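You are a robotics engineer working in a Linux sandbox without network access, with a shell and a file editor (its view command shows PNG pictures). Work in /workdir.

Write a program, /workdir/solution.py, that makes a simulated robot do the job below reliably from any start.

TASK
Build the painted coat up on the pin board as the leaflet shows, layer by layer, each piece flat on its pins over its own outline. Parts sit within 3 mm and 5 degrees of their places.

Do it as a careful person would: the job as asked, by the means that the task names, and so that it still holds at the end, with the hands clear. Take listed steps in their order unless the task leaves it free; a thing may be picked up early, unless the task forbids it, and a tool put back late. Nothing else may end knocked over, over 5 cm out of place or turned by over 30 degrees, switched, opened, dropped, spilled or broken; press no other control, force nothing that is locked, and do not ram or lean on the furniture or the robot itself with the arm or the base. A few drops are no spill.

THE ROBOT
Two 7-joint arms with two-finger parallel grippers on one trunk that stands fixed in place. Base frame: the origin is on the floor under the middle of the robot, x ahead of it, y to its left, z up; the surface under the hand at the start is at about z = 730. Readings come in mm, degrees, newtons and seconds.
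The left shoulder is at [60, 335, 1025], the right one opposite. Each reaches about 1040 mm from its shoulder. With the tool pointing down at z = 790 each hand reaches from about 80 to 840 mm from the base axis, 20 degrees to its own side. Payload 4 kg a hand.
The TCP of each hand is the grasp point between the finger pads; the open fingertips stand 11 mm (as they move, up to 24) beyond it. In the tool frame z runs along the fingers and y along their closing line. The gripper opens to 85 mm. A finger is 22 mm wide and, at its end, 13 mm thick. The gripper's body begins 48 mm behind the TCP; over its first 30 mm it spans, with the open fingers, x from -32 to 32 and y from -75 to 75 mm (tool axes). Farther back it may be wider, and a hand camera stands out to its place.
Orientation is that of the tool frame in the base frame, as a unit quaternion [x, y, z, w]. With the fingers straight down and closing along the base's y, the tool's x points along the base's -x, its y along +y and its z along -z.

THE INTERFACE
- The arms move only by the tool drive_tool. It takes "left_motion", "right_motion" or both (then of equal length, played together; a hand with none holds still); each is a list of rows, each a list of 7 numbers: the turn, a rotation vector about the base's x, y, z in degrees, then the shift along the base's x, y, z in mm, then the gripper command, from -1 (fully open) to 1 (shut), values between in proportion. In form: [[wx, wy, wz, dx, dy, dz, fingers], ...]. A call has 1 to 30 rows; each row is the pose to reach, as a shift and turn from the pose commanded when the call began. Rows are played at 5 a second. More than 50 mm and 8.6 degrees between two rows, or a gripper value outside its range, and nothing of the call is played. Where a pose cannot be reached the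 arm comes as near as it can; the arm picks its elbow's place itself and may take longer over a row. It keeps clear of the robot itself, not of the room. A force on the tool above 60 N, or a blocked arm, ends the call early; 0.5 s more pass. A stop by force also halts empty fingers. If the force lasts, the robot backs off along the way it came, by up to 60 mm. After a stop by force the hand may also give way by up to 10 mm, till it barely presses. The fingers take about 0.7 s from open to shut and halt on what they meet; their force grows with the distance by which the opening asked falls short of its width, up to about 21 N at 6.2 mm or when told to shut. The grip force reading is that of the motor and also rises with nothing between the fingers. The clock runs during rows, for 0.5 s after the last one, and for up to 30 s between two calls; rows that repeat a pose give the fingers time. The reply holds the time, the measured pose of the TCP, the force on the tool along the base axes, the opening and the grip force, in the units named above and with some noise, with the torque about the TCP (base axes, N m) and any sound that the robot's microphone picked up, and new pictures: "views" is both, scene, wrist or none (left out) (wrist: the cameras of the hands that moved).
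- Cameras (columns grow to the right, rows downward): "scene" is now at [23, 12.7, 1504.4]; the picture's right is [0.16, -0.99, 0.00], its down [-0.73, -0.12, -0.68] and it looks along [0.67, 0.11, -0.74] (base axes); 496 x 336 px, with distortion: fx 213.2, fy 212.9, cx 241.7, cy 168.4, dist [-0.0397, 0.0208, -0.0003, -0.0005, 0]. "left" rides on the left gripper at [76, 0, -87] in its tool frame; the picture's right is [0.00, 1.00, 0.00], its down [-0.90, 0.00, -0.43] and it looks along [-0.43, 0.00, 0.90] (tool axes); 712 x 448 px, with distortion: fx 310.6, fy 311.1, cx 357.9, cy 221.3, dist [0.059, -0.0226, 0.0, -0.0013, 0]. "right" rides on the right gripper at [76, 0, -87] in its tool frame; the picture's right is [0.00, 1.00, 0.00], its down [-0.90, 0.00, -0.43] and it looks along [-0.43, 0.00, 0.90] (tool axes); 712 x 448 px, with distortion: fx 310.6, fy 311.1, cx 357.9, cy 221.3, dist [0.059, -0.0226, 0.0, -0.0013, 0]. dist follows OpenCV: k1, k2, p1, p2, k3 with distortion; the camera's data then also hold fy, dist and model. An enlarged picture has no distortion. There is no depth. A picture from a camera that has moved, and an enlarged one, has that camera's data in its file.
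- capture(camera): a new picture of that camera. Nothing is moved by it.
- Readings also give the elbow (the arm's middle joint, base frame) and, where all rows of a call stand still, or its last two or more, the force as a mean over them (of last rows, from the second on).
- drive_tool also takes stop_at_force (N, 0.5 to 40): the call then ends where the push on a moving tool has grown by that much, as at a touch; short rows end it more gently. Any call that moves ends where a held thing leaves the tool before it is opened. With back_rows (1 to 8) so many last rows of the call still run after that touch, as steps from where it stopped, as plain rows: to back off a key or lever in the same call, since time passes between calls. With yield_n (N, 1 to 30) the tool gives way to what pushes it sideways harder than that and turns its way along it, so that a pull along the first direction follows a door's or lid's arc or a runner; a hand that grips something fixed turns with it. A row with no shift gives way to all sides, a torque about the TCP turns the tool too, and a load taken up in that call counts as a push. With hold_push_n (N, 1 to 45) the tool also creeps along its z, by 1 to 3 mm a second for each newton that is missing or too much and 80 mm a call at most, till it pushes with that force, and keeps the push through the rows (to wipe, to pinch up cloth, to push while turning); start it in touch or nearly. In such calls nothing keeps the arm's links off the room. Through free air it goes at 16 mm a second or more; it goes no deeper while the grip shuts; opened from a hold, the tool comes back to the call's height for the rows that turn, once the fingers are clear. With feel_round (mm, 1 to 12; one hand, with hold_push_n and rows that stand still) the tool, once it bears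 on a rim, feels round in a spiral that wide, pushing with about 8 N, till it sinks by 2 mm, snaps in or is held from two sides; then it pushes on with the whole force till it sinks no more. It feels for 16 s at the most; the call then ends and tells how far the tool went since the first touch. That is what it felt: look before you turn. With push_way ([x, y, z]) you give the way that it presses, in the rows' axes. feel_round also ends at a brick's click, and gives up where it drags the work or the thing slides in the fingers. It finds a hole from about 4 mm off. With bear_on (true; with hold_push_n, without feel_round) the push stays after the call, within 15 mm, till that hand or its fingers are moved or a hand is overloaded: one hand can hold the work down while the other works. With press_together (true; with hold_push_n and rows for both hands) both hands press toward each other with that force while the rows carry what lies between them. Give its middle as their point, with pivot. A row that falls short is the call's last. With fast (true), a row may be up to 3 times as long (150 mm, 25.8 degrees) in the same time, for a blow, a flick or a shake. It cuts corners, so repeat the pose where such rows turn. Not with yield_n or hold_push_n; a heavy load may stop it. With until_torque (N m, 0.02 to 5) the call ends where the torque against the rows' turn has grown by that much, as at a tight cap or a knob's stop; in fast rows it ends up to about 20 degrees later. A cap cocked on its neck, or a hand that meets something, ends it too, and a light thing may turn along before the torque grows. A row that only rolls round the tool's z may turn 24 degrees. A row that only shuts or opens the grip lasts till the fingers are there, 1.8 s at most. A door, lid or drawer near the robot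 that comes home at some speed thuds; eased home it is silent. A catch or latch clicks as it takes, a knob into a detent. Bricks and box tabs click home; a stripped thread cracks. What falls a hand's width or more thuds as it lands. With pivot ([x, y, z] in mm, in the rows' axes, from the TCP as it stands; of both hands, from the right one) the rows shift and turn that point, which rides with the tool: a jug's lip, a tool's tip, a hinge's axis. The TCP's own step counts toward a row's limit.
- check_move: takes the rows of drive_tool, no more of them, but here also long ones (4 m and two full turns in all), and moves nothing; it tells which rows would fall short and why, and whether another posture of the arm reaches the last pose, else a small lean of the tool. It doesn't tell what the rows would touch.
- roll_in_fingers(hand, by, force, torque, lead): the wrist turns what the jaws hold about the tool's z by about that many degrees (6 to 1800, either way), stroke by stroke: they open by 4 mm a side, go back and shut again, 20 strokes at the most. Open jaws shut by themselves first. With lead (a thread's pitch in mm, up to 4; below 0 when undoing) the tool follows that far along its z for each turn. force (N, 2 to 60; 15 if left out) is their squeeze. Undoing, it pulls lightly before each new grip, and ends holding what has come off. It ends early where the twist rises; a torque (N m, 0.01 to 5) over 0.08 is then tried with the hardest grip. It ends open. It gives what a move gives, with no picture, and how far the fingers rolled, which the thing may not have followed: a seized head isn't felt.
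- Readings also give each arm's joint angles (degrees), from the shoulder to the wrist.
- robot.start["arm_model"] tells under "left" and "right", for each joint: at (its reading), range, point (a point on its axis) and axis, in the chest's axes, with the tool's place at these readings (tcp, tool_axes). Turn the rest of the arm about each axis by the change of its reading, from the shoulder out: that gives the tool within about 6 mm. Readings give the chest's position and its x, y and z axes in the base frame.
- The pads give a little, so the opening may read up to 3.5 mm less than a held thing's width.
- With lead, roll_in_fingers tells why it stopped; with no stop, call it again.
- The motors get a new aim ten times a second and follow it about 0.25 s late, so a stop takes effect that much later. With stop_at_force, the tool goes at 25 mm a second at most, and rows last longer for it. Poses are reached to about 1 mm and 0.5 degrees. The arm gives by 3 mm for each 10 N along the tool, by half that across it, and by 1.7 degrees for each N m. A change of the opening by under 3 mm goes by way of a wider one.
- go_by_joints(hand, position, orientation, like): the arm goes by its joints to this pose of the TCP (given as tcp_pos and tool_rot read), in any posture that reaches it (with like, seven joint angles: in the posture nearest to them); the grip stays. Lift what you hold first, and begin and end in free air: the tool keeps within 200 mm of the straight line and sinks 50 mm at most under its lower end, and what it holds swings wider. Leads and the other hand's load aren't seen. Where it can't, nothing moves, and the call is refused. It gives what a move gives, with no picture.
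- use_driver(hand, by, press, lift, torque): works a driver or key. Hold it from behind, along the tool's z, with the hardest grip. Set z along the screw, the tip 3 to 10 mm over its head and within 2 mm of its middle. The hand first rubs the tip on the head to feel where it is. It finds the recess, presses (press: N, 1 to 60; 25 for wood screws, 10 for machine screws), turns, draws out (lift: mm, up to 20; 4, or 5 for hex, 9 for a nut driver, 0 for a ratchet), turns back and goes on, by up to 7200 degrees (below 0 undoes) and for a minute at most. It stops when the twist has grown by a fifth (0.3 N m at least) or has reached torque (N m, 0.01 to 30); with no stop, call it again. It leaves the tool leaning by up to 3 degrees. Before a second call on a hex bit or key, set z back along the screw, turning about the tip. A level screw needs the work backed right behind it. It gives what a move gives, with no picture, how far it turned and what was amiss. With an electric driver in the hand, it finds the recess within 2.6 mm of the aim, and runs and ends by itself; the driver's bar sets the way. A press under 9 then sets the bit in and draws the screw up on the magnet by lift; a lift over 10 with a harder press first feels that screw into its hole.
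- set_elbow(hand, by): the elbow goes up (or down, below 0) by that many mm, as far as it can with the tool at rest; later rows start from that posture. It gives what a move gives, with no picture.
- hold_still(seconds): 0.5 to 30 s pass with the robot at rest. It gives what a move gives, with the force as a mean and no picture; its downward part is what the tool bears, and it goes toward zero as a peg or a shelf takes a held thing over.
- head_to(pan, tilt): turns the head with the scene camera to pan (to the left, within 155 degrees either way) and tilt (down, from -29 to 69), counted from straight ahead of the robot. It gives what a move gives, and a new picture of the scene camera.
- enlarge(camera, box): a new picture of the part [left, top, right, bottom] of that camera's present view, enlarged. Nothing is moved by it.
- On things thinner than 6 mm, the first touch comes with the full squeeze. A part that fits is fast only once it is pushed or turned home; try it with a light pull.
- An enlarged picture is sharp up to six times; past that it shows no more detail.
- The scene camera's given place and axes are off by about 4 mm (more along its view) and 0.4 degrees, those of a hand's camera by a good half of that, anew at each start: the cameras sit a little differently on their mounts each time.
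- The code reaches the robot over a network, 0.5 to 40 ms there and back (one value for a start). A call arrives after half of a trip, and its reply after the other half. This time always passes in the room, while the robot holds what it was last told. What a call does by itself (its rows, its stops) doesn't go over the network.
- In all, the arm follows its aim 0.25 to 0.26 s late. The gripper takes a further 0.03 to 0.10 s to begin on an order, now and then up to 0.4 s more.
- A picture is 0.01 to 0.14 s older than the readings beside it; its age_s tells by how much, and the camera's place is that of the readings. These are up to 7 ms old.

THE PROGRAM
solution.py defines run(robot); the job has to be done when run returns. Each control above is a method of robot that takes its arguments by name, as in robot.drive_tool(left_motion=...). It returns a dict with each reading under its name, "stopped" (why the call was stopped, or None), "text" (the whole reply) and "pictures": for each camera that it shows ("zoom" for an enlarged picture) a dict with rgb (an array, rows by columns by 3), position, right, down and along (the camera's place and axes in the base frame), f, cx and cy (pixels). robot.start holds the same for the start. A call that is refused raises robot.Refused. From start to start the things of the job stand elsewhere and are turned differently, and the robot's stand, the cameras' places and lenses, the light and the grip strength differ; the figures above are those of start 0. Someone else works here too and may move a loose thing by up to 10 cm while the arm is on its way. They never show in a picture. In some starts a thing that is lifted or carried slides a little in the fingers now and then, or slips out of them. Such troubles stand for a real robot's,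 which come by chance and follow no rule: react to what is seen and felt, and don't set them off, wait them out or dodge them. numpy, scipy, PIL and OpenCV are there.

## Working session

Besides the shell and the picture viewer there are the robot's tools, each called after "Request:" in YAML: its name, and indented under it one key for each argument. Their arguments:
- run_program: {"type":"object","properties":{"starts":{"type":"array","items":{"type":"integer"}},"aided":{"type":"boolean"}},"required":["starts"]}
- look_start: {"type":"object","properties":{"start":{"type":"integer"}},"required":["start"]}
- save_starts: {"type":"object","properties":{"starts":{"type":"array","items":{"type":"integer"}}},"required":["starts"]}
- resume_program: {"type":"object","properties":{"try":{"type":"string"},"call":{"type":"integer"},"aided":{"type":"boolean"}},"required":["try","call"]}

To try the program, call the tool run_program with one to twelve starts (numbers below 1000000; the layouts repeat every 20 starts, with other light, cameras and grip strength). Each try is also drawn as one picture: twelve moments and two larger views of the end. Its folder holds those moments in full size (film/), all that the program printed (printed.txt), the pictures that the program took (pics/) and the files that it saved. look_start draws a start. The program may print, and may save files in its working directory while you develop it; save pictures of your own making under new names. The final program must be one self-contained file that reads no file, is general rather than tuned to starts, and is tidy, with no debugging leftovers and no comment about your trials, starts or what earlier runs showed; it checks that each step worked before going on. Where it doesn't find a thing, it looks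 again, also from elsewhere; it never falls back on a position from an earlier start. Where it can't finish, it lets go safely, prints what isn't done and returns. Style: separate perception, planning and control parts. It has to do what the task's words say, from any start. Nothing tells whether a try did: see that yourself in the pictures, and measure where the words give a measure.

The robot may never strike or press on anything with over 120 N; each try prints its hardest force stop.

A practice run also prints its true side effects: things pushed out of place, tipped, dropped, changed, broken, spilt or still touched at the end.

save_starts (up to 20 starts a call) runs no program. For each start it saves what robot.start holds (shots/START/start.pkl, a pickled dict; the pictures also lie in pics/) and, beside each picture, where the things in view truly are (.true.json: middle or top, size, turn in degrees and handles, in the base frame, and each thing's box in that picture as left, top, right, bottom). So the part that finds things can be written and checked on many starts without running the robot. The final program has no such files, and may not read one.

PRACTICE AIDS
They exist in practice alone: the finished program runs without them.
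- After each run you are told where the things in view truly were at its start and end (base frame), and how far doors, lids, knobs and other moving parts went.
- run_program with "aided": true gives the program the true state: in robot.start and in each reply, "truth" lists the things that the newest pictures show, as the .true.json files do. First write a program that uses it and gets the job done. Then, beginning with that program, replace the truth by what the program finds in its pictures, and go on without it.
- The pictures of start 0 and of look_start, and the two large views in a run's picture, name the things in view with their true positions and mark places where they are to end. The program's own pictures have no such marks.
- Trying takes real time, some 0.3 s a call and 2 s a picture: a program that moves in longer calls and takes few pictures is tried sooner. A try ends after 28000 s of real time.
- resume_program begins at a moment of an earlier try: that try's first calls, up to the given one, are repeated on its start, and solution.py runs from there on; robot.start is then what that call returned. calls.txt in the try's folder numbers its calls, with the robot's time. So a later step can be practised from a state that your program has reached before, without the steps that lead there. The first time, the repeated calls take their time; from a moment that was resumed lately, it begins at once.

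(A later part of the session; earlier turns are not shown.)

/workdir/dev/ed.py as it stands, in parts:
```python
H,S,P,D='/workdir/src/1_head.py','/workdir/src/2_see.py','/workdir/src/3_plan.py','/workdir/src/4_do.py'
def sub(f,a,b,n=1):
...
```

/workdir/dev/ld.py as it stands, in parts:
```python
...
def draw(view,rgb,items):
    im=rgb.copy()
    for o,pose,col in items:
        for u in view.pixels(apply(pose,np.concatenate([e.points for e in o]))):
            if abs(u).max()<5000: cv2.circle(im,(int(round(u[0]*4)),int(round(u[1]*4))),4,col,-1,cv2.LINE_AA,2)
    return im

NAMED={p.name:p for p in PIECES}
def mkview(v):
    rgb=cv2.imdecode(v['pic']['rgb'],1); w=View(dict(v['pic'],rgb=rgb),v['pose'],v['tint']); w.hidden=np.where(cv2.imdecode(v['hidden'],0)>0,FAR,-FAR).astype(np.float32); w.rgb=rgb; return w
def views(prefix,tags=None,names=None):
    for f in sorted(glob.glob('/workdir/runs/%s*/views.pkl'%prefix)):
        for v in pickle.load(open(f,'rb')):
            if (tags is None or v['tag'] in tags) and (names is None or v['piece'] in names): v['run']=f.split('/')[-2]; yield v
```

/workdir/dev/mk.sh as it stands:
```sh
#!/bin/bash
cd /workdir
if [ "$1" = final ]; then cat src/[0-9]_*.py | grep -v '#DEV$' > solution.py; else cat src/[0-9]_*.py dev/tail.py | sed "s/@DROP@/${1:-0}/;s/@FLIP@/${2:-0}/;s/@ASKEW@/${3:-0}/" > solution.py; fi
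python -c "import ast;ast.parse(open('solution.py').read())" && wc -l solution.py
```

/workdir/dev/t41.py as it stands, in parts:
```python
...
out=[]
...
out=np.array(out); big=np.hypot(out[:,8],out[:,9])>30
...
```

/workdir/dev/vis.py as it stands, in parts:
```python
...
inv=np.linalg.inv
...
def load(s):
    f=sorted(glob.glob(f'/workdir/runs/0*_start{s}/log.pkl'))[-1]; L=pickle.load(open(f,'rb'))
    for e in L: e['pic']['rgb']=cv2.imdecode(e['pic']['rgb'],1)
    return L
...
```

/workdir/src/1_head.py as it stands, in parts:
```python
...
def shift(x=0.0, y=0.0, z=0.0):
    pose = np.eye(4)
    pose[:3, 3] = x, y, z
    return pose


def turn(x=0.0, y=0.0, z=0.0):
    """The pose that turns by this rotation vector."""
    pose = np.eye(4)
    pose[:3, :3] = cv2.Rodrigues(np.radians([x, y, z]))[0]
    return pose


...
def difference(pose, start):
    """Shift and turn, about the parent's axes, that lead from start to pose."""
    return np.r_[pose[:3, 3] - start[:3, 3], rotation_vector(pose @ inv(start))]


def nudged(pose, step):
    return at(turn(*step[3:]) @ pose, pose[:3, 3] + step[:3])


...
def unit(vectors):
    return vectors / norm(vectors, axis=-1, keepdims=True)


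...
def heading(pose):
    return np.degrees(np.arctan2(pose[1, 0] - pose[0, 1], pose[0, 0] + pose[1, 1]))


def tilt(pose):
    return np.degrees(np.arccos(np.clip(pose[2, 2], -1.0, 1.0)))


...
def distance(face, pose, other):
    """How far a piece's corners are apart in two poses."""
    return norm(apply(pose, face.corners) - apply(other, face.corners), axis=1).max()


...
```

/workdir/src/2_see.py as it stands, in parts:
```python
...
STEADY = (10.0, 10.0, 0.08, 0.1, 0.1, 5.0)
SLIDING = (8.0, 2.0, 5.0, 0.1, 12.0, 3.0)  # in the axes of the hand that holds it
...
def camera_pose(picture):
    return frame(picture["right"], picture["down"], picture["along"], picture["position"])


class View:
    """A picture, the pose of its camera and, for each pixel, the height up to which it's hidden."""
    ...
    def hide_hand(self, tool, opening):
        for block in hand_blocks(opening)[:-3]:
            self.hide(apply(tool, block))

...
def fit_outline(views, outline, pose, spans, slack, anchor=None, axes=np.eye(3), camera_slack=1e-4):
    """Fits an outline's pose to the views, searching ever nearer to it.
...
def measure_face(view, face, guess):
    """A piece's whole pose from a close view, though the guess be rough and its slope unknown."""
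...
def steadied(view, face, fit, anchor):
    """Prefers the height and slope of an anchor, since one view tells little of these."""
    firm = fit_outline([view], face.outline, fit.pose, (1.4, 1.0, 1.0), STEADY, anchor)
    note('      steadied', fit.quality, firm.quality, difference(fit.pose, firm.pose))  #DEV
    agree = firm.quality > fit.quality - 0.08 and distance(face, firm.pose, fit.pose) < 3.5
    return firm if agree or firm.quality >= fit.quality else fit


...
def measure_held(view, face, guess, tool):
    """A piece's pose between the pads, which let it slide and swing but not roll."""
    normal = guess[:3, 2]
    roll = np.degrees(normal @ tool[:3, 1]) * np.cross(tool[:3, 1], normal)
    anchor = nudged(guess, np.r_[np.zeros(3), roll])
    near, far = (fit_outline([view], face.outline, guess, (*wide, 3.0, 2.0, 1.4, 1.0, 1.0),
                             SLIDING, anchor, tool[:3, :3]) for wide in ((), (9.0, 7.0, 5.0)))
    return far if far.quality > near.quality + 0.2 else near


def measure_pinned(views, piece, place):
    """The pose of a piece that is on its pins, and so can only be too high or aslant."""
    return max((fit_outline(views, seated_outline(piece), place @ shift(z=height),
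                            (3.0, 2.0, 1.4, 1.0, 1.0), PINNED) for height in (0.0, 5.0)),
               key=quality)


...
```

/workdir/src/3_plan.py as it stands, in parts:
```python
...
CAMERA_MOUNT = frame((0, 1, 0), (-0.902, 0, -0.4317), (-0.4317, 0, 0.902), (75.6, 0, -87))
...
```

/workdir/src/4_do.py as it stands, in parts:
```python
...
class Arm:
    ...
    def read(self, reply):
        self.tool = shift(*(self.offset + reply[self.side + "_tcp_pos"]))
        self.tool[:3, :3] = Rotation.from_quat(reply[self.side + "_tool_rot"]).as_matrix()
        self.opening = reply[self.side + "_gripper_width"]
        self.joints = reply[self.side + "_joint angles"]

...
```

```bash
cd /workdir; sed -n 1,104p src/2_see.py; sed -n 188,279p src/2_see.py; ls runs/038_start100/pics | tail -64 | grep png | tr '\n' ' '
```

```text
# ----------------------------------------------------------------------------
# Perception
# ----------------------------------------------------------------------------

Fit = namedtuple("Fit", "pose quality seen")
Match = namedtuple("Match", "score pose")
Marks = namedtuple("Marks", "spots traits")
quality, score = attrgetter("quality"), attrgetter("score")

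INDEPENDENT_POINTS = 80  # neighbouring edge points err together
SURE, CLEAR = 0.6, 0.75  # qualities of a fit: enough to act on, and beyond doubt
FAR = 1e6
MARK_CELL = 0.45  # the scale at which brushwork is compared

# How far the shift and the turn of a thing may be from what is expected.
FLAT = (10.0, 10.0, 0.01, 0.01, 0.01, 5.0)
LOOSE = (8.0, 8.0, 5.0, 12.0, 12.0, 15.0)
STEADY = (10.0, 10.0, 0.08, 0.1, 0.1, 5.0)
SLIDING = (8.0, 2.0, 5.0, 0.1, 12.0, 3.0)  # in the axes of the hand that holds it
PINNED = (0.15, 0.15, 4.0, 1.0, 1.0, 0.3)
UNPINNED = (2.0, 2.0, 6.0, 5.0, 5.0, 3.0)
UNMOVED = (0.5, 0.5, 0.08, 0.03, 0.03, 0.2)
RECOGNISED = (0.4, 0.4, 1.0, 1.0, 1.0, 0.3)

# Rotation vectors of the slopes at which a fallen piece is looked for.
SLOPES = [(0.0, 0.0), *(20.0 * CIRCLE[::3]), *(30.0 * CIRCLE[np.arange(12) % 3 > 0]),
          *(45.0 * CIRCLE[::3])]


def camera_pose(picture):
    return frame(picture["right"], picture["down"], picture["along"], picture["position"])


class View:
    """A picture, the pose of its camera and, for each pixel, the height up to which it's hidden."""

    def __init__(self, picture, pose, tint=(0.0, 0.0, 0.0)):
        self.pose = pose
        self.logs = np.log(picture["rgb"].astype(np.float32) + 4.0) - np.float32(tint)
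        self.focal = np.array([picture["f"], picture.get("fy", picture["f"])])
        self.centre = np.array([picture["cx"], picture["cy"]])
        self.distortion = picture.get("dist")
        self.hidden = np.full(self.logs.shape[:2], -FAR, np.float32)
        self.contrasts = {}

    def pixels(self, points):
        """Where points of the base frame lie in the picture."""
        local = apply(inv(self.pose), points)
        plane = np.clip(local[..., :2] / np.maximum(local[..., 2:], 1.0), -2.0, 2.0)
        if self.distortion is not None:
            k1, k2, p1, p2 = self.distortion[:4]
            x, y = plane[..., 0], plane[..., 1]
            r2 = np.minimum(x * x + y * y, 2.2)
            plane = plane * (1 + k1 * r2 + k2 * r2 * r2)[..., None] + np.stack(
                [2 * p1 * x * y + p2 * (r2 + 2 * x * x), p1 * (r2 + 2 * y * y) + 2 * p2 * x * y],
                axis=-1)
        return plane * self.focal + self.centre

    def sample(self, image, points):
        """Values of an image at a table of points; NaN where they aren't seen."""
        pixels = self.pixels(points).astype(np.float32)
        values = cv2.remap(image, pixels, None, cv2.INTER_LINEAR, borderMode=cv2.BORDER_REPLICATE)
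        heights = cv2.remap(self.hidden, pixels, None, cv2.INTER_NEAREST, borderValue=FAR)
        values[heights > points[..., 2]] = np.nan
        return values

    def contrast(self, name):
        """The pictures in which a kind of surface stands out."""
        if name not in self.contrasts:
            self.contrasts[name] = [cv2.GaussianBlur(self.logs @ np.float32(weights), (0, 0), 0.7)
                                    for weights in CONTRASTS[name]]
        return self.contrasts[name]

    def single_out(self, piece, known):
        """Adds the contrast in which all sides of a piece stand out among known ones."""
        shares = colour_shares(cv2.GaussianBlur(self.logs, (0, 0), 1.2))
        wood, paint = shares["wood"] + shares["shaded wood"], 0.7 * shares[piece.paint]
        for face, pose in known.items():
            top = self.cover(face, pose, 0.0)
            self.hidden[top] = np.maximum(self.hidden[top], pose[2, 3] - 5.0)
            paint[top] *= face.piece.paint != piece.paint
            wood[top] *= face.piece.paint != "cream"
        self.contrasts["body"] = [wood + paint]

    def hide(self, corners):
        """Marks what a convex body covers."""
        fill(self.hidden, cv2.convexHull(self.pixels(corners).astype(np.float32))[:, 0], FAR)

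    def hide_hand(self, tool, opening):
        for block in hand_blocks(opening)[:-3]:
            self.hide(apply(tool, block))

    def cover(self, face, pose, depth=1.0):
        """The pixels that show a piece, down to a share of its thickness."""
        top, bottom = np.split(self.pixels(apply(pose, face.corners)), 2)
        mask = np.zeros(self.hidden.shape, np.uint8)
        for share in np.linspace(0.0, depth, 12):
            fill(mask, top + share * (bottom - top), 1)
        return cv2.dilate(mask, np.ones((5, 5), np.uint8)) > 0

    def hide_piece(self, face, pose):
        self.hidden[self.cover(face, pose)] = FAR

        return sorted(matches, key=score, reverse=True)


def edge_profiles(view, contrast, pose, points, normals, along, offsets):
    """The contrasts across each edge point, at these offsets along its normal."""
    lines = points[:, None] + offsets[None, :, None] * normals[:, None]
    return np.array([np.mean([view.sample(image, apply(pose, lines + side * along[:, None]))
                              for side in (-0.5, 0.0, 0.5)], axis=0)
                     for image in view.contrast(contrast)])


def find_edges(view, contrast, pose, edge, span):
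    """Looks within span of each edge point for a step down in a contrast.

    Gives the offset of each step, its height and whether the place is in view.
    """
    pixel = norm(pose[:3, 3] - view.pose[:3, 3]) / view.focal[0]
    step = max(span / 12, pixel / 4)
    reach, width = max(3, round(span / step)), max(2, round(max(span / 3, 2 * pixel) / step))
    offsets = step * np.arange(-reach - 2 * width, reach + 2 * width + 1)
    values = edge_profiles(view, contrast, pose, *edge, offsets)
    seen = np.isfinite(values[0]).all(axis=1)
    taps = np.arange(-2 * width, 2 * width + 1)
    kernel = -taps * np.exp(-(taps / width) ** 2)
    kernel /= kernel[kernel > 0].sum()
    windows = np.lib.stride_tricks.sliding_window_view(np.nan_to_num(values), len(taps), axis=2)
    fall = (windows @ kernel).max(axis=0)
    near = 1.0 - 0.4 * np.linspace(-1.0, 1.0, fall.shape[1]) ** 2
    peak = np.clip((np.minimum(fall, 0.3) * near + 0.2 * fall).argmax(axis=1), 1, 2 * reach - 1)
    rows = np.arange(len(fall))
    for _ in range(width):
        rise = np.argmax([fall[rows, peak + k] for k in (-1, 0, 1)], axis=0) - 1
        peak = np.clip(peak + rise, 1, 2 * reach - 1)
    before, top, after = (fall[rows, peak + k] for k in (-1, 0, 1))
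    fraction = 0.5 * (before - after) / np.minimum(before - 2 * top + after, -1e-9)
    height = np.where(seen & (top >= np.maximum(before, after)), top, 0.0)
    return (peak - reach + np.clip(fraction, -1, 1)) * step, height, seen


def edge_equations(view, edges, pose, span):
    """Linear equations that put a model's edges on those which a view shows.

    The unknowns are a step of the pose, a step of the camera in its own frame
    and a swelling of the edges.
    """
    edge = edges.seen_from(apply(inv(pose), view.pose[:3, 3]))
    offset, height, seen = find_edges(view, edges.contrast, pose, edge, span)
    model, (normals, along) = apply(pose, edge[0]), np.array(edge[1:]) @ pose[:3, :3].T
    rays = model - view.pose[:3, 3]
    planes = unit(np.cross(along, rays + offset[:, None] * normals))
    axes = view.pose[:3, :3]
    slopes = np.c_[planes, np.radians(np.cross(model - pose[:3, 3], planes)),
                   -planes @ axes, -np.radians(np.cross(rays, planes)) @ axes,
                   (planes * normals).sum(axis=1)]
    return slopes, (planes * rays).sum(axis=1), np.clip(height / 0.15 - 0.2, 0.0, 1.0), seen


def fit_outline(views, outline, pose, spans, slack, anchor=None, axes=np.eye(3), camera_slack=1e-4):
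    """Fits an outline's pose to the views, searching ever nearer to it.

    slack tells how far the pose may be from the anchor, along and about the axes.
    With camera_slack the cameras' poses are improved too, by one common step.
    """
    anchor = pose if anchor is None else anchor
    parts = block_diag(axes, axes, np.eye(7)) / np.r_[slack, np.broadcast_to(camera_slack, 6), 0.05]
    stiffness = parts @ parts.T
    camera, swelling = np.zeros(6), 0.0
    for span in spans:
        slopes, misses, trust, seen = map(np.concatenate, zip(
            *[edge_equations(view, edges, pose, span) for view in views for edges in outline]))
        state = np.r_[difference(pose, anchor), camera, swelling]
        step = np.r_[np.zeros(12), swelling]
        spread = 0.3 * span * np.sqrt(max(seen.sum() / (INDEPENDENT_POINTS * len(views)), 1.0))
        for scale in (span / 2, span / 4, span / 5, span / 6):
            weights = trust / (1 + ((misses + slopes @ step) / scale) ** 2) / spread ** 2
            step = -np.linalg.solve(
                slopes.T @ (weights[:, None] * slopes) + stiffness,
                slopes.T @ (weights * misses) + stiffness @ np.r_[state[:12], 0.0])
        pose, camera, swelling = nudged(pose, step[:6]), camera + step[6:12], step[12]
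        if np.any(np.asarray(camera_slack) > 1e-4):
            for view in views:
                view.pose = view.pose @ nudged(np.eye(4), step[6:12])
    agreement = trust * np.exp(-0.5 * ((misses + slopes @ step) / (0.3 * spans[-1])) ** 2)
    return Fit(pose, agreement.sum() / max(seen.sum(), 1), seen.mean())


def mat_tint(views, board):
    """The colour in which a camera shows the mat around the board."""
    ring = apply(board, raised(rim(BOARD * 1.2, 5.0)[0], -BOARD_SIZE[2]))[None]
    return np.nanmedian(np.concatenate([view.sample(view.logs, ring)[0] for view in views]), axis=0)


347_right.png 348_zoom.png 350_zoom.png 357_zoom.png 360_zoom.png 361_zoom.png 374_left.png 375_zoom.png 377_zoom.png 383_zoom.png 387_zoom.png 388_zoom.png 391_zoom.png 392_zoom.png 400_zoom.png 401_zoom.png 405_right.png 406_zoom.png 408_zoom.png 414_zoom.png 417_zoom.png 418_zoom.png 421_zoom.png 422_zoom.png 431_zoom.png 432_zoom.png 438_zoom.png 439_zoom.png 441_zoom.png 442_zoom.png 444_zoom.png 445_zoom.png 
```

```bash
cd /workdir/dev; cat > belt.py <<'E'
from ld import *
import json
from PIL import Image
belt=NAMED['belt']
def pv(run,n):
    b='/workdir/runs/%s/pics/%03d_zoom'%(run,n); p=json.load(open(b+'.json')); p['rgb']=np.array(Image.open(b+'.png').convert('RGB'))
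    v=View(p,camera_pose(p)); v.rgb=p['rgb']; v.tool=v.pose@inv(CAMERA_MOUNT); return v
note=print
ims=[]
for run,(m,g,h),xy,z,yaw in (('038_start105',(316,320,323),(616,-266),745.5,-41),('038_start100',(350,357,360),(693,-181),747,-86)):
    v=pv(run,m); f=measure_face(v,belt,shift(*xy,z)@turn(z=yaw)); print(run,'measure',f.quality,f.pose[:3,3],tilt(f.pose),heading(f.pose))
    ims.append(draw(v,v.rgb,[(belt.outline,f.pose,(255,0,0))]))
    v=pv(run,g); v.hide_hand(v.tool,44.); anchor=pose=inv(v.tool)@f.pose
    for v in (v,pv(run,h)):
        v.hide_hand(v.tool,44.)
        guess=v.tool@pose; free=measure_held(v,belt,guess,v.tool); fit=steadied(v,belt,free,v.tool@anchor)
        stay=fit_outline([v],belt.outline,guess,(3.,2.,1.4,1.,1.),STEADY,v.tool@anchor)
        print('  held',round(fit.quality,2),fit is free,difference(inv(v.tool)@fit.pose,pose),'stay',round(stay.quality,2),difference(inv(v.tool)@stay.pose,pose))
        ims.append(draw(v,v.rgb,[(belt.outline,fit.pose,(255,0,0)),(belt.outline,guess,(0,0,255))]))
        pose=inv(v.tool)@fit.pose
        if fit is free: anchor=pose
cv2.imwrite('a.png',np.vstack([np.hstack([cv2.resize(cv2.copyMakeBorder(i,0,max(0,448-i.shape[0]),0,max(0,712-i.shape[1]),0),(600,378)) for i in ims[k:k+3]]) for k in (0,3)])[...,::-1])
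E
python belt.py
```

```text
038_start105 measure 0.9951891588898386 [ 615.89 -268.72  742.37] 17.413182742052907 -39.56140362987212
  held 0.93 False [-0.24  0.3  -0.08 -0.02  0.17  0.68] stay 0.93 [-0.24  0.3  -0.08 -0.02  0.17  0.68]
  held 0.78 True [  7.34  -0.52  -8.94   1.06 -23.56  -0.26] stay 0.94 [-1.44  0.03 -0.26  0.1  -0.18 -1.09]
038_start100 measure 0.9978038852229913 [ 692.25 -180.75  744.43] 0.14663802989124114 -86.53906880876085
  held 0.99 False [ 0.28  0.36  0.06  0.08 -0.   -0.37] stay 0.99 [ 0.28  0.36  0.06  0.08 -0.   -0.37]
  held 0.79 True [  6.94   0.44  -8.91  -0.33 -25.72  -0.42] stay 0.97 [-1.66  0.01 -0.36  0.    0.    0.01]
```

View /workdir/dev/a.png

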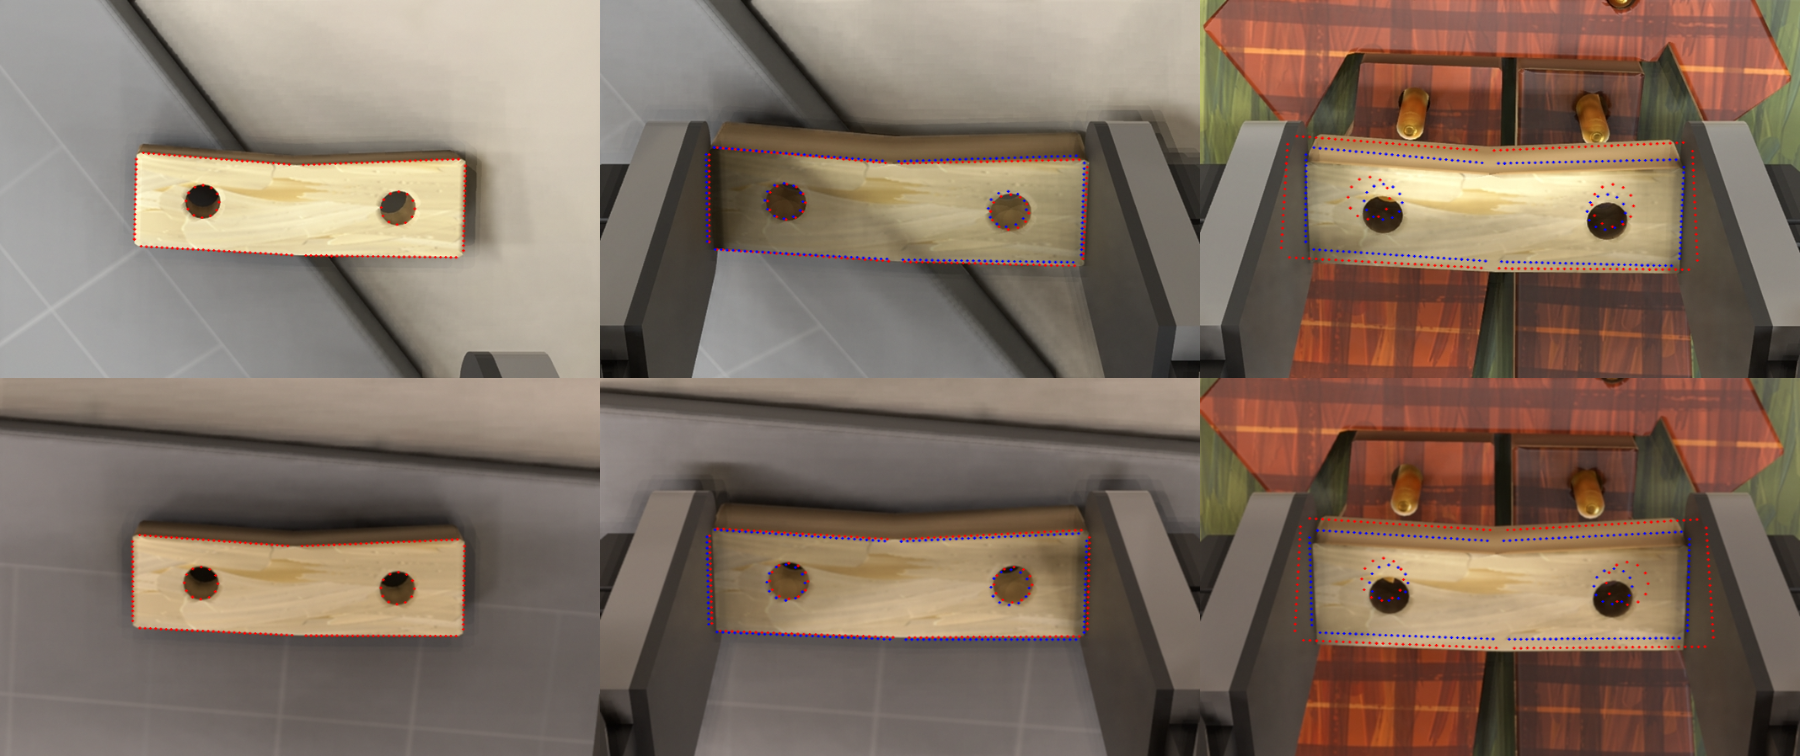

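```bash
cd /workdir/dev; nproc; cat > held2.py <<'E'
from ld import *
from multiprocessing import Pool
def held_new(view, face, guess, tool):
    normal = guess[:3, 2]
    roll = np.degrees(normal @ tool[:3, 1]) * np.cross(tool[:3, 1], normal)
    anchor = nudged(guess, np.r_[np.zeros(3), roll])
    spans = (9.0, 7.0, 5.0, 3.0, 2.0, 1.4, 1.0, 1.0)
    slid = fit_outline([view], face.outline, guess, spans[2:6], STEADY).pose
    far, *near = (fit_outline([view], face.outline, start, spans[first:], SLIDING, anchor, tool[:3, :3])
                  for start, first in ((guess, 0), (guess, 3), (slid, 5)))
    best = max(near, key=quality)
    return far if far.quality > best.quality + 0.2 else best
def held_new3(view, face, guess, tool):
    normal = guess[:3, 2]
    roll = np.degrees(normal @ tool[:3, 1]) * np.cross(tool[:3, 1], normal)
    anchor = nudged(guess, np.r_[np.zeros(3), roll])
    spans = (9.0, 7.0, 5.0, 3.0, 2.0, 1.4, 1.0, 1.0)
    slid = fit_outline([view], face.outline, guess, spans[3:6], STEADY).pose
    far, *near = (fit_outline([view], face.outline, start, spans[first:], SLIDING, anchor, tool[:3, :3])
                  for start, first in ((guess, 0), (guess, 3), (slid, 5)))
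    best = max(near, key=quality)
    return far if far.quality > best.quality + 0.2 else best
def job(v):
    w=mkview(v); p=NAMED[v['piece']]; tool=w.pose@inv(CAMERA_MOUNT); out=[]
    true=v['fit']; rng=np.random.default_rng(v['n'])
    for k in range(3):
        s=(0,rng.uniform(-2,2),rng.uniform(-4,4))[k]; ax=unit(tool[:3,0]-(tool[:3,0]@true[:3,2])*true[:3,2])
        g=v['guess'] if k==0 else shift(*s*ax)@true
        out.append([distance(p,steadied(w,p,f(w,p,g,tool),g).pose,true) for f in (measure_held,held_new,held_new3)])
    return v['run'],v['n'],v['piece'],v['q'],np.array(out)
V=[v for pre in ('035','036','037','039') for v in views(pre,['in_hand']) if v['q']>0.7]
print(len(V))
with Pool(4) as P: R=P.map(job,V,8)
for name in NAMED:
    A=np.array([r[4] for r in R if r[2]==name]); print('%22s'%name,len(A),'bad>1.5mm (old,new5,new3) x (as run, +-2, +-4):',(A>1.5).sum(0).tolist())
for r in R:
    if r[4][0].max()>1.0: print(r[:3],round(r[3],2),r[4][0])
E
time timeout 550 python held2.py
```

```text
2
698
           left sleeve 83 bad>1.5mm (old,new5,new3) x (as run, +-2, +-4): [[0, 0, 0], [1, 1, 1], [0, 0, 0]]
          right sleeve 82 bad>1.5mm (old,new5,new3) x (as run, +-2, +-4): [[0, 0, 0], [0, 0, 0], [0, 0, 0]]
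            underlayer 52 bad>1.5mm (old,new5,new3) x (as run, +-2, +-4): [[1, 1, 1], [1, 1, 1], [2, 1, 2]]
                bodice 81 bad>1.5mm (old,new5,new3) x (as run, +-2, +-4): [[0, 0, 0], [0, 0, 0], [0, 0, 0]]
                collar 82 bad>1.5mm (old,new5,new3) x (as run, +-2, +-4): [[0, 0, 0], [0, 0, 0], [0, 0, 0]]
  chestnut skirt panel 82 bad>1.5mm (old,new5,new3) x (as run, +-2, +-4): [[1, 1, 1], [0, 0, 0], [0, 0, 0]]
     brown skirt panel 79 bad>1.5mm (old,new5,new3) x (as run, +-2, +-4): [[2, 2, 2], [0, 0, 0], [7, 3, 7]]
                  belt 74 bad>1.5mm (old,new5,new3) x (as run, +-2, +-4): [[0, 0, 0], [4, 0, 0], [12, 0, 6]]
             belt ties 83 bad>1.5mm (old,new5,new3) x (as run, +-2, +-4): [[4, 4, 4], [1, 1, 1], [3, 0, 2]]
('035_start58', 87, 'belt ties') 0.7 [4.07 4.07 4.07]
('036_start64', 62, 'brown skirt panel') 0.77 [2.98 2.07 2.07]
('036_start66', 49, 'chestnut skirt panel') 0.71 [1.51 1.51 1.51]
('036_start67', 82, 'belt ties') 0.76 [3.54 3.54 3.54]
('036_start69', 105, 'belt ties') 0.76 [3.8 3.8 3.8]
('036_start78', 80, 'belt ties') 0.7 [3.8 3.8 3.8]
('037_start70', 63, 'brown skirt panel') 0.75 [10.77  8.86 10.77]
('037_start75', 64, 'brown skirt panel') 0.75 [1.14 1.14 1.14]
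('037_start76', 60, 'brown skirt panel') 0.75 [1.23 1.23 1.23]
('037_start77', 22, 'underlayer') 0.75 [1.07 1.07 1.07]
('037_start85', 24, 'underlayer') 0.75 [1.62 1.62 1.62]
('037_start89', 22, 'underlayer') 0.75 [1.29 1.29 1.29]
real	8m15.764s
user	16m3.514s
sys	0m10.616s
```

```bash
cd /workdir/dev; cat ed.py; python - <<'E'
p='/workdir/src/2_see.py'; s=open(p).read()
old=s[s.index('    near, far = (fit_outline([view], face.outline, guess, (*wide'):s.index('def measure_pinned')]
new='''    spans = (9.0, 7.0, 5.0, 3.0, 2.0, 1.4, 1.0, 1.0)
    slid = fit_outline([view], face.outline, guess, spans[2:6], STEADY).pose
    far, *fits = (fit_outline([view], face.outline, start, spans[first:], SLIDING, anchor,
                              tool[:3, :3]) for start, first in ((guess, 0), (guess, 3), (slid, 5)))
    near = max(fits, key=quality)
    return far if far.quality > near.quality + 0.2 else near


'''
open(p,'w').write(s.replace(old,new))
E
python belt.py | grep -v steadied; grep -n -B14 -A14 "TROUBLE underlayer" ../runs/039_start100/log.txt | cut -c1-200
```

```text
H,S,P,D='/workdir/src/1_head.py','/workdir/src/2_see.py','/workdir/src/3_plan.py','/workdir/src/4_do.py'
def sub(f,a,b,n=1):
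    s=open(f).read(); assert s.count(a)>=1,(f,a); assert n==0 or s.count(a)==1,('many',a); open(f,'w').write(s.replace(a,b))
def swap(f,start,end,new):
    """replaces from the text start up to (not including) the text end"""
    s=open(f).read(); assert s.count(start)==1,(start,s.count(start)); i=s.index(start); j=s.index(end,i+len(start)) if end else len(s); open(f,'w').write(s[:i]+new+s[j:])
038_start105 measure 0.9951891588898386 [ 615.89 -268.72  742.37] 17.413182742052907 -39.56140362987212
  held 0.93 False [-0.24  0.3  -0.08 -0.02  0.17  0.68] stay 0.93 [-0.24  0.3  -0.08 -0.02  0.17  0.68]
  held 0.94 False [-1.44  0.03 -0.26  0.1  -0.18 -1.09] stay 0.94 [-1.44  0.03 -0.26  0.1  -0.18 -1.09]
038_start100 measure 0.9978038852229913 [ 692.25 -180.75  744.43] 0.14663802989124114 -86.53906880876085
  held 0.99 False [ 0.28  0.36  0.06  0.08 -0.   -0.37] stay 0.99 [ 0.28  0.36  0.06  0.08 -0.   -0.37]
  held 0.97 False [-1.66  0.01 -0.36  0.    0.    0.01] stay 0.97 [-1.66  0.01 -0.36  0.    0.    0.01]
64-[95]       pinned right sleeve 0.94 1.0 [ 0.21  0.14  0.16  0.81 -0.08  0.07] free 0.95 [ 0.28  0.23 -0.16  0.37 -0.    0.05]
65-[95]    placed #18 right sleeve q 0.94 seen 1.00 [41.64 16.11  9.16] tilt 0.8 [ 0.21  0.14  0.16  0.81 -0.08  0.07] 1.16
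66-[95] ===== underlayer 0
67-[98] look_over {'underlayer': 0.85, 'collar': 0.85, 'belt': 0.3}
68-[99]       steadied 0.94 0.94 [-0.04  0.03 -0.25 -0.07  0.02  0.  ]
69-[99]    measure #19 underlayer q 0.94 seen 1.00 [511.86 170.13 746.92] tilt 0.0
70-[99]    marks 1074
71-[99] grasp left 44.42 5.0 1.14 [514.47 -18.72 761.99 194.34   0.01  -0.03] [586.23 -31.3  782.99 206.87  -0.     0.  ]
72-[101]       steadied 0.95 0.95 [ 0.    0.   -0.   -0.09  0.02  0.  ]
73-[101]    measure #20 underlayer q 0.95 seen 1.00 [511.66 170.51 746.95] tilt 0.0
74-[101]    marks 989
75-[103]    settle [-0.23  0.2  -0.07  0.23  0.13  0.21] 1
76-[104]    at grasp [-0.03 -0.   -1.37  0.21 -0.33 -0.13] 54.1
77-[105]    gripped 44.42 34.4
78:[106] TROUBLE underlayer the fingers missed it 
79-[106] ===== underlayer 1
80-[109] look_over {'underlayer': 0.87}
81-[110]       steadied 0.94 0.91 [ 0.08  0.2  -0.31 -0.35  0.14  0.08]
82-[110]    measure #21 underlayer q 0.91 seen 0.82 [516.39 256.29 746.91] tilt 0.1
83-[110]    marks 812
84-[110] grasp left 44.42 5.0 2.72 [500.02  -8.81 763.75 188.28  -1.79  11.89] [588.37 -31.19 784.8  206.76  -5.4   10.71]
85-[112]       steadied 0.94 0.94 [-0.1   0.   -0.17 -0.07  0.06  0.  ]
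86-[112]    measure #22 underlayer q 0.94 seen 1.00 [515.67 256.17 746.93] tilt 0.0
87-[112]    marks 964
88-[113]    settle [-0.09  0.49  0.03 -0.18 -0.06  0.04] 0
89-[114]    at grasp [ 0.81 -0.01  0.73 -0.18 -0.06  0.04] 54.4
90-[115]    gripped 44.42 45.4
91-[116]       steadied 0.92 0.92 [ 0.18  0.01  0.19 -0.25 -0.04  0.01]
92-[116]    in_hand #23 underlayer q 0.92 seen 0.77 [515.4  256.01 746.98] tilt 0.1 [-0.27 -0.17  0.05  0.    0.08  0.01] 45.4 
```

```bash
cd /workdir; dev/mk.sh final; python dev/lint.py; dev/mk.sh; df -h /workdir | tail -1
```

```text
2197 solution.py
unused ['_', 'run']
undefined []
2352 solution.py
/dev/vda        252G   11G   71G  13% /
```

Request:
run_program:
  starts: [110,111,112,113,114,115,116,117,118,119]

```text
start 110: the program ran to its end; ended at 555 s after 326 calls; force stops 0; side effects: none; picture: runs/041_start110/film.png
truly, at the start (base frame, mm): left olive sleeve middle [396.0, 354.0, 742.0], turned -70.0 degrees; right olive sleeve middle [420.0, 257.0, 742.0], turned -90.0 degrees; olive underlayer middle [420.0, 171.0, 742.0], turned -90.0 degrees; chestnut checked skirt panel middle [337.0, -162.0, 742.0], turned 138.0 degrees; brown checked skirt panel middle [462.0, -384.0, 734.0], turned 33.0 degrees; chestnut bodice middle [522.0, -140.0, 742.0], turned 45.0 degrees; violet collar middle [588.0, -219.0, 742.0], turned 40.0 degrees; cream belt ties middle [282.0, -291.0, 742.0], turned 12.0 degrees; cream belt middle [441.0, -240.0, 742.0], turned 83.0 degrees; coat leaflet middle [725.0, 62.0, 863.0], turned -91.0 degrees; pin board middle [430.0, 30.0, 763.0], turned -90.0 degrees; coat work mat middle [440.0, 30.0, 734.0], turned -90.0 degrees
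truly, at the end (base frame, mm): left olive sleeve middle [452.0, 73.0, 754.0], turned -90.0 degrees; right olive sleeve middle [451.0, -14.0, 754.0], turned -90.0 degrees; olive underlayer middle [434.0, 31.0, 763.0], turned -90.0 degrees; chestnut checked skirt panel middle [397.0, 54.0, 772.0], turned -90.0 degrees; brown checked skirt panel middle [397.0, 9.0, 772.0], turned -90.0 degrees; chestnut bodice middle [471.0, 31.0, 772.0], turned -90.0 degrees; violet collar middle [517.0, 22.0, 772.0], turned -90.0 degrees; cream belt ties middle [404.0, 42.0, 781.0], turned -90.0 degrees; cream belt middle [455.0, 30.0, 781.0], turned -90.0 degrees
The coat is built.
calls 326 pictures 108 cpu 70 t [555.0]

start 111: the program ran to its end; ended at 542 s after 334 calls; force stops 0; side effects: none; picture: runs/041_start111/film.png
truly, at the start (base frame, mm): left olive sleeve middle [445.0, 220.0, 742.0], turned 14.0 degrees; right olive sleeve middle [470.0, 107.0, 742.0], turned -90.0 degrees; olive underlayer middle [470.0, 21.0, 742.0], turned -90.0 degrees; chestnut checked skirt panel middle [430.0, -255.0, 742.0], turned -90.0 degrees; brown checked skirt panel middle [507.0, -426.0, 742.0], turned -16.0 degrees; chestnut bodice middle [610.0, -349.0, 742.0], turned -132.0 degrees; violet collar middle [644.0, -250.0, 742.0], turned -95.0 degrees; cream belt ties middle [424.0, -484.0, 741.0], turned 4.0 degrees; cream belt middle [352.0, -420.0, 742.0], turned 54.0 degrees; pin board middle [480.0, -120.0, 763.0], turned -90.0 degrees; coat work mat middle [490.0, -120.0, 734.0], turned -90.0 degrees; coat leaflet middle [804.0, -76.0, 863.0], turned -84.0 degrees
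truly, at the end (base frame, mm): left olive sleeve middle [502.0, -78.0, 754.0], turned -90.0 degrees; right olive sleeve middle [501.0, -164.0, 754.0], turned -90.0 degrees; olive underlayer middle [484.0, -118.0, 763.0], turned -90.0 degrees; chestnut checked skirt panel middle [447.0, -96.0, 772.0], turned -90.0 degrees; brown checked skirt panel middle [447.0, -141.0, 772.0], turned -90.0 degrees; chestnut bodice middle [521.0, -118.0, 772.0], turned -90.0 degrees; violet collar middle [567.0, -127.0, 772.0], turned -90.0 degrees; cream belt ties middle [454.0, -107.0, 781.0], turned -90.0 degrees; cream belt middle [505.0, -120.0, 781.0], turned -90.0 degrees
The coat is built.
calls 334 pictures 108 cpu 73 t [541.6]

start 112: the program ran to its end; ended at 662 s after 367 calls; force stops 0; side effects: none; picture: runs/041_start112/film.png
truly, at the start (base frame, mm): left olive sleeve middle [436.0, 317.0, 742.0], turned -172.0 degrees; right olive sleeve middle [470.0, 207.0, 742.0], turned -90.0 degrees; olive underlayer middle [470.0, 121.0, 742.0], turned -90.0 degrees; chestnut checked skirt panel middle [622.0, -389.0, 738.0], turned 95.0 degrees; brown checked skirt panel middle [446.0, -154.0, 742.0], turned 93.0 degrees; chestnut bodice middle [624.0, -174.0, 742.0], turned 97.0 degrees; violet collar middle [609.0, 91.0, 742.0], turned -149.0 degrees; cream belt ties middle [379.0, -376.0, 740.0], turned -113.0 degrees; cream belt middle [529.0, -269.0, 742.0], turned -77.0 degrees; pin board middle [480.0, -20.0, 763.0], turned -90.0 degrees; coat work mat middle [490.0, -20.0, 734.0], turned -90.0 degrees; coat leaflet middle [809.0, 23.0, 863.0], turned -79.0 degrees
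truly, at the end (base frame, mm): left olive sleeve middle [501.0, 23.0, 754.0], turned -90.0 degrees; right olive sleeve middle [501.0, -64.0, 754.0], turned -90.0 degrees; olive underlayer middle [484.0, -18.0, 763.0], turned -90.0 degrees; chestnut checked skirt panel middle [446.0, 4.0, 772.0], turned -90.0 degrees; brown checked skirt panel middle [447.0, -41.0, 772.0], turned -90.0 degrees; chestnut bodice middle [520.0, -19.0, 772.0], turned -90.0 degrees; violet collar middle [567.0, -28.0, 772.0], turned -90.0 degrees; cream belt ties middle [454.0, -7.0, 781.0], turned -90.0 degrees; cream belt middle [505.0, -19.0, 781.0], turned -90.0 degrees
left sleeve: it slipped out of the fingers
right sleeve: the fingers missed it
chestnut skirt panel: it slipped out of the fingers
The coat is built.
calls 367 pictures 124 cpu 97 t [662.1]

start 113: the program ran to its end; ended at 569 s after 327 calls; force stops 0; side effects: none; picture: runs/041_start113/film.png
truly, at the start (base frame, mm): left olive sleeve middle [334.0, 275.0, 742.0], turned -122.0 degrees; right olive sleeve middle [370.0, 157.0, 742.0], turned -90.0 degrees; olive underlayer middle [370.0, 71.0, 742.0], turned -90.0 degrees; chestnut checked skirt panel middle [330.0, -205.0, 742.0], turned -90.0 degrees; brown checked skirt panel middle [470.0, -399.0, 742.0], turned -164.0 degrees; chestnut bodice middle [518.0, -231.0, 742.0], turned 93.0 degrees; violet collar middle [537.0, -138.0, 742.0], turned 106.0 degrees; cream belt ties middle [284.0, -334.0, 742.0], turned -84.0 degrees; cream belt middle [298.0, -475.0, 734.0], turned 106.0 degrees; coat leaflet middle [712.0, -29.0, 863.0], turned -88.0 degrees; pin board middle [380.0, -70.0, 763.0], turned -90.0 degrees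; coat work mat middle [390.0, -70.0, 734.0], turned -90.0 degrees
truly, at the end (base frame, mm): left olive sleeve middle [401.0, -27.0, 754.0], turned -90.0 degrees; right olive sleeve middle [401.0, -113.0, 754.0], turned -90.0 degrees; olive underlayer middle [383.0, -68.0, 763.0], turned -90.0 degrees; chestnut checked skirt panel middle [347.0, -46.0, 772.0], turned -90.0 degrees; brown checked skirt panel middle [347.0, -91.0, 772.0], turned -90.0 degrees; chestnut bodice middle [421.0, -68.0, 772.0], turned -90.0 degrees; violet collar middle [467.0, -77.0, 772.0], turned -90.0 degrees; cream belt ties middle [353.0, -57.0, 781.0], turned -90.0 degrees; cream belt middle [405.0, -69.0, 781.0], turned -90.0 degrees; pan tray leaflet middle [756.0, 640.0, 1123.0], turned 90.0 degrees
underlayer: a finger met something beside it
The coat is built.
calls 327 pictures 116 cpu 79 t [568.5]

start 114: the program ran to its end; ended at 617 s after 348 calls; force stops 0; side effects: none; picture: runs/041_start114/film.png
truly, at the start (base frame, mm): left olive sleeve middle [372.0, 406.0, 740.0], turned -130.0 degrees; right olive sleeve middle [416.0, 262.0, 742.0], turned 85.0 degrees; olive underlayer middle [370.0, 171.0, 742.0], turned -90.0 degrees; chestnut checked skirt panel middle [330.0, -105.0, 742.0], turned -90.0 degrees; brown checked skirt panel middle [276.0, -231.0, 742.0], turned -161.0 degrees; chestnut bodice middle [533.0, -139.0, 742.0], turned -83.0 degrees; violet collar middle [244.0, -50.0, 742.0], turned 151.0 degrees; cream belt ties middle [411.0, -335.0, 739.0], turned 80.0 degrees; cream belt middle [428.0, -129.0, 742.0], turned -134.0 degrees; coat leaflet middle [691.0, 30.0, 863.0], turned -94.0 degrees; pin board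 middle [380.0, 30.0, 763.0], turned -90.0 degrees; coat work mat middle [390.0, 30.0, 734.0], turned -90.0 degrees
truly, at the end (base frame, mm): left olive sleeve middle [402.0, 73.0, 754.0], turned -90.0 degrees; right olive sleeve middle [401.0, -14.0, 754.0], turned -90.0 degrees; olive underlayer middle [384.0, 32.0, 763.0], turned -90.0 degrees; chestnut checked skirt panel middle [347.0, 54.0, 772.0], turned -90.0 degrees; brown checked skirt panel middle [347.0, 9.0, 772.0], turned -90.0 degrees; chestnut bodice middle [421.0, 32.0, 772.0], turned -90.0 degrees; violet collar middle [468.0, 22.0, 772.0], turned -90.0 degrees; cream belt ties middle [354.0, 43.0, 781.0], turned -91.0 degrees; cream belt middle [406.0, 30.0, 781.0], turned -90.0 degrees; pan tray leaflet middle [756.0, 740.0, 1123.0], turned 90.0 degrees
The coat is built.
calls 348 pictures 115 cpu 88 t [617.3]

start 115: the program ran to its end; ended at 631 s after 365 calls; force stops 0; side effects: none; picture: runs/041_start115/film.png
truly, at the start (base frame, mm): left olive sleeve middle [433.0, 377.0, 742.0], turned 177.0 degrees; right olive sleeve middle [605.0, 262.0, 742.0], turned 109.0 degrees; olive underlayer middle [520.0, 171.0, 742.0], turned -90.0 degrees; chestnut checked skirt panel middle [480.0, -105.0, 742.0], turned -90.0 degrees; brown checked skirt panel middle [434.0, -210.0, 742.0], turned 102.0 degrees; chestnut bodice middle [648.0, -222.0, 742.0], turned -78.0 degrees; violet collar middle [674.0, 31.0, 742.0], turned -72.0 degrees; cream belt ties middle [602.0, -356.0, 739.0], turned 168.0 degrees; cream belt middle [496.0, -388.0, 734.0], turned 25.0 degrees; pin board middle [530.0, 30.0, 763.0], turned -90.0 degrees; coat work mat middle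 [540.0, 30.0, 734.0], turned -90.0 degrees
truly, at the end (base frame, mm): left olive sleeve middle [553.0, 73.0, 754.0], turned -90.0 degrees; right olive sleeve middle [551.0, -14.0, 754.0], turned -90.0 degrees; olive underlayer middle [535.0, 32.0, 763.0], turned -90.0 degrees; chestnut checked skirt panel middle [497.0, 55.0, 772.0], turned -90.0 degrees; brown checked skirt panel middle [497.0, 9.0, 772.0], turned -90.0 degrees; chestnut bodice middle [572.0, 32.0, 772.0], turned -90.0 degrees; violet collar middle [618.0, 22.0, 772.0], turned -90.0 degrees; cream belt ties middle [504.0, 42.0, 781.0], turned -89.0 degrees; cream belt middle [556.0, 31.0, 781.0], turned -91.0 degrees
right sleeve: the fingers missed it
The coat is built.
calls 365 pictures 119 cpu 81 t [631.2]

start 116: the program ran to its end; ended at 596 s after 355 calls; force stops 0; side effects: none; picture: runs/041_start116/film.png
truly, at the start (base frame, mm): left olive sleeve middle [522.0, 347.0, 741.0], turned -10.0 degrees; right olive sleeve middle [378.0, 243.0, 742.0], turned 155.0 degrees; olive underlayer middle [561.0, 163.0, 742.0], turned 110.0 degrees; chestnut checked skirt panel middle [385.0, -407.0, 739.0], turned 53.0 degrees; brown checked skirt panel middle [352.0, -213.0, 742.0], turned 0.0 degrees; chestnut bodice middle [544.0, -340.0, 742.0], turned 31.0 degrees; violet collar middle [518.0, -262.0, 742.0], turned -171.0 degrees; cream belt ties middle [478.0, -162.0, 742.0], turned -19.0 degrees; cream belt middle [644.0, -320.0, 742.0], turned -109.0 degrees; pin board middle [480.0, -20.0, 763.0], turned -90.0 degrees; coat work mat middle [490.0, -20.0, 734.0], turned -90.0 degrees; coat leaflet middle [814.0, -24.0, 863.0], turned -94.0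 degrees
truly, at the end (base frame, mm): left olive sleeve middle [501.0, 23.0, 754.0], turned -90.0 degrees; right olive sleeve middle [501.0, -63.0, 754.0], turned -90.0 degrees; olive underlayer middle [483.0, -18.0, 763.0], turned -90.0 degrees; chestnut checked skirt panel middle [446.0, 4.0, 772.0], turned -90.0 degrees; brown checked skirt panel middle [446.0, -41.0, 772.0], turned -90.0 degrees; chestnut bodice middle [521.0, -18.0, 772.0], turned -90.0 degrees; violet collar middle [567.0, -27.0, 772.0], turned -90.0 degrees; cream belt ties middle [454.0, -6.0, 781.0], turned -90.0 degrees; cream belt middle [505.0, -20.0, 781.0], turned -90.0 degrees
bodice: a finger met something beside it
The coat is built.
calls 355 pictures 117 cpu 81 t [596.4]

start 117: the program ran to its end; ended at 740 s after 392 calls; force stops 0; side effects: none; picture: runs/041_start117/film.png
truly, at the start (base frame, mm): left olive sleeve middle [402.0, 338.0, 741.0], turned -39.0 degrees; right olive sleeve middle [370.0, 207.0, 742.0], turned -90.0 degrees; olive underlayer middle [370.0, 121.0, 742.0], turned -90.0 degrees; chestnut checked skirt panel middle [429.0, -160.0, 742.0], turned -76.0 degrees; brown checked skirt panel middle [330.0, -232.0, 742.0], turned -90.0 degrees; chestnut bodice middle [419.0, -350.0, 742.0], turned 106.0 degrees; violet collar middle [437.0, -249.0, 742.0], turned 21.0 degrees; cream belt ties middle [242.0, -341.0, 742.0], turned 158.0 degrees; cream belt middle [499.0, -383.0, 737.0], turned 9.0 degrees; pin board middle [380.0, -20.0, 763.0], turned -90.0 degrees; coat work mat middle [390.0, -20.0, 734.0], turned -90.0 degrees; coat leaflet middle [706.0, -105.0, 863.0], turned -97.0 degrees
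truly, at the end (base frame, mm): left olive sleeve middle [401.0, 23.0, 754.0], turned -90.0 degrees; right olive sleeve middle [401.0, -63.0, 754.0], turned -90.0 degrees; olive underlayer middle [384.0, -17.0, 763.0], turned -90.0 degrees; chestnut checked skirt panel middle [347.0, 5.0, 772.0], turned -90.0 degrees; brown checked skirt panel middle [346.0, -41.0, 772.0], turned -90.0 degrees; chestnut bodice middle [421.0, -18.0, 772.0], turned -90.0 degrees; violet collar middle [467.0, -28.0, 772.0], turned -90.0 degrees; cream belt ties middle [354.0, -7.0, 781.0], turned -91.0 degrees; cream belt middle [405.0, -19.0, 781.0], turned -90.0 degrees; pan tray leaflet middle [756.0, 690.0, 1123.0], turned 90.0 degrees
chestnut skirt panel: a finger met something beside it
The coat is built.
calls 392 pictures 139 cpu 110 t [739.7]

start 118: the program ran to its end; ended at 560 s after 319 calls; force stops 0; side effects: none; picture: runs/041_start118/film.png
truly, at the start (base frame, mm): left olive sleeve middle [455.0, 367.0, 742.0], turned 13.0 degrees; right olive sleeve middle [370.0, 257.0, 742.0], turned -90.0 degrees; olive underlayer middle [370.0, 171.0, 742.0], turned -90.0 degrees; chestnut checked skirt panel middle [330.0, -105.0, 742.0], turned -90.0 degrees; brown checked skirt panel middle [335.0, -364.0, 739.0], turned -175.0 degrees; chestnut bodice middle [552.0, -232.0, 742.0], turned -159.0 degrees; violet collar middle [436.0, -170.0, 742.0], turned 38.0 degrees; cream belt ties middle [275.0, -201.0, 742.0], turned 20.0 degrees; cream belt middle [384.0, -214.0, 742.0], turned 83.0 degrees; coat leaflet middle [706.0, 64.0, 863.0], turned -81.0 degrees; pin board middle [380.0, 30.0, 763.0], turned -90.0 degrees; coat work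 mat middle [390.0, 30.0, 734.0], turned -90.0 degrees
truly, at the end (base frame, mm): left olive sleeve middle [402.0, 73.0, 754.0], turned -90.0 degrees; right olive sleeve middle [402.0, -13.0, 754.0], turned -90.0 degrees; olive underlayer middle [384.0, 32.0, 763.0], turned -90.0 degrees; chestnut checked skirt panel middle [347.0, 54.0, 772.0], turned -90.0 degrees; brown checked skirt panel middle [347.0, 9.0, 772.0], turned -90.0 degrees; chestnut bodice middle [421.0, 32.0, 772.0], turned -90.0 degrees; violet collar middle [468.0, 23.0, 772.0], turned -90.0 degrees; cream belt ties middle [353.0, 43.0, 781.0], turned -90.0 degrees; cream belt middle [405.0, 30.0, 781.0], turned -90.0 degrees; pan tray leaflet middle [756.0, 740.0, 1123.0], turned 90.0 degrees
The coat is built.
calls 319 pictures 108 cpu 68 t [560.0]

start 119: the program ran to its end; ended at 609 s after 354 calls; force stops 0; side effects: none; picture: runs/041_start119/film.png
truly, at the start (base frame, mm): left olive sleeve middle [416.0, 337.0, 741.0], turned -69.0 degrees; right olive sleeve middle [426.0, 221.0, 742.0], turned 85.0 degrees; olive underlayer middle [470.0, 121.0, 742.0], turned -90.0 degrees; chestnut checked skirt panel middle [430.0, -155.0, 742.0], turned -90.0 degrees; brown checked skirt panel middle [430.0, -232.0, 742.0], turned -90.0 degrees; chestnut bodice middle [555.0, -420.0, 734.0], turned -25.0 degrees; violet collar middle [461.0, -329.0, 742.0], turned -70.0 degrees; cream belt ties middle [373.0, -282.0, 742.0], turned 87.0 degrees; cream belt middle [626.0, -57.0, 742.0], turned -153.0 degrees; pin board middle [480.0, -20.0, 763.0], turned -90.0 degrees; coat work mat middle [490.0, -20.0, 734.0], turned -90.0 degrees
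truly, at the end (base frame, mm): left olive sleeve middle [502.0, 22.0, 754.0], turned -90.0 degrees; right olive sleeve middle [501.0, -64.0, 754.0], turned -90.0 degrees; olive underlayer middle [484.0, -19.0, 763.0], turned -90.0 degrees; chestnut checked skirt panel middle [447.0, 4.0, 772.0], turned -90.0 degrees; brown checked skirt panel middle [447.0, -41.0, 772.0], turned -90.0 degrees; chestnut bodice middle [521.0, -19.0, 772.0], turned -91.0 degrees; violet collar middle [567.0, -29.0, 772.0], turned -90.0 degrees; cream belt ties middle [453.0, -7.0, 781.0], turned -90.0 degrees; cream belt middle [505.0, -19.0, 781.0], turned -90.0 degrees
left sleeve: it slipped out of the fingers
bodice: it slipped out of the fingers
collar: it slipped out of the fingers
The coat is built.
calls 354 pictures 121 cpu 84 t [609.2]
```

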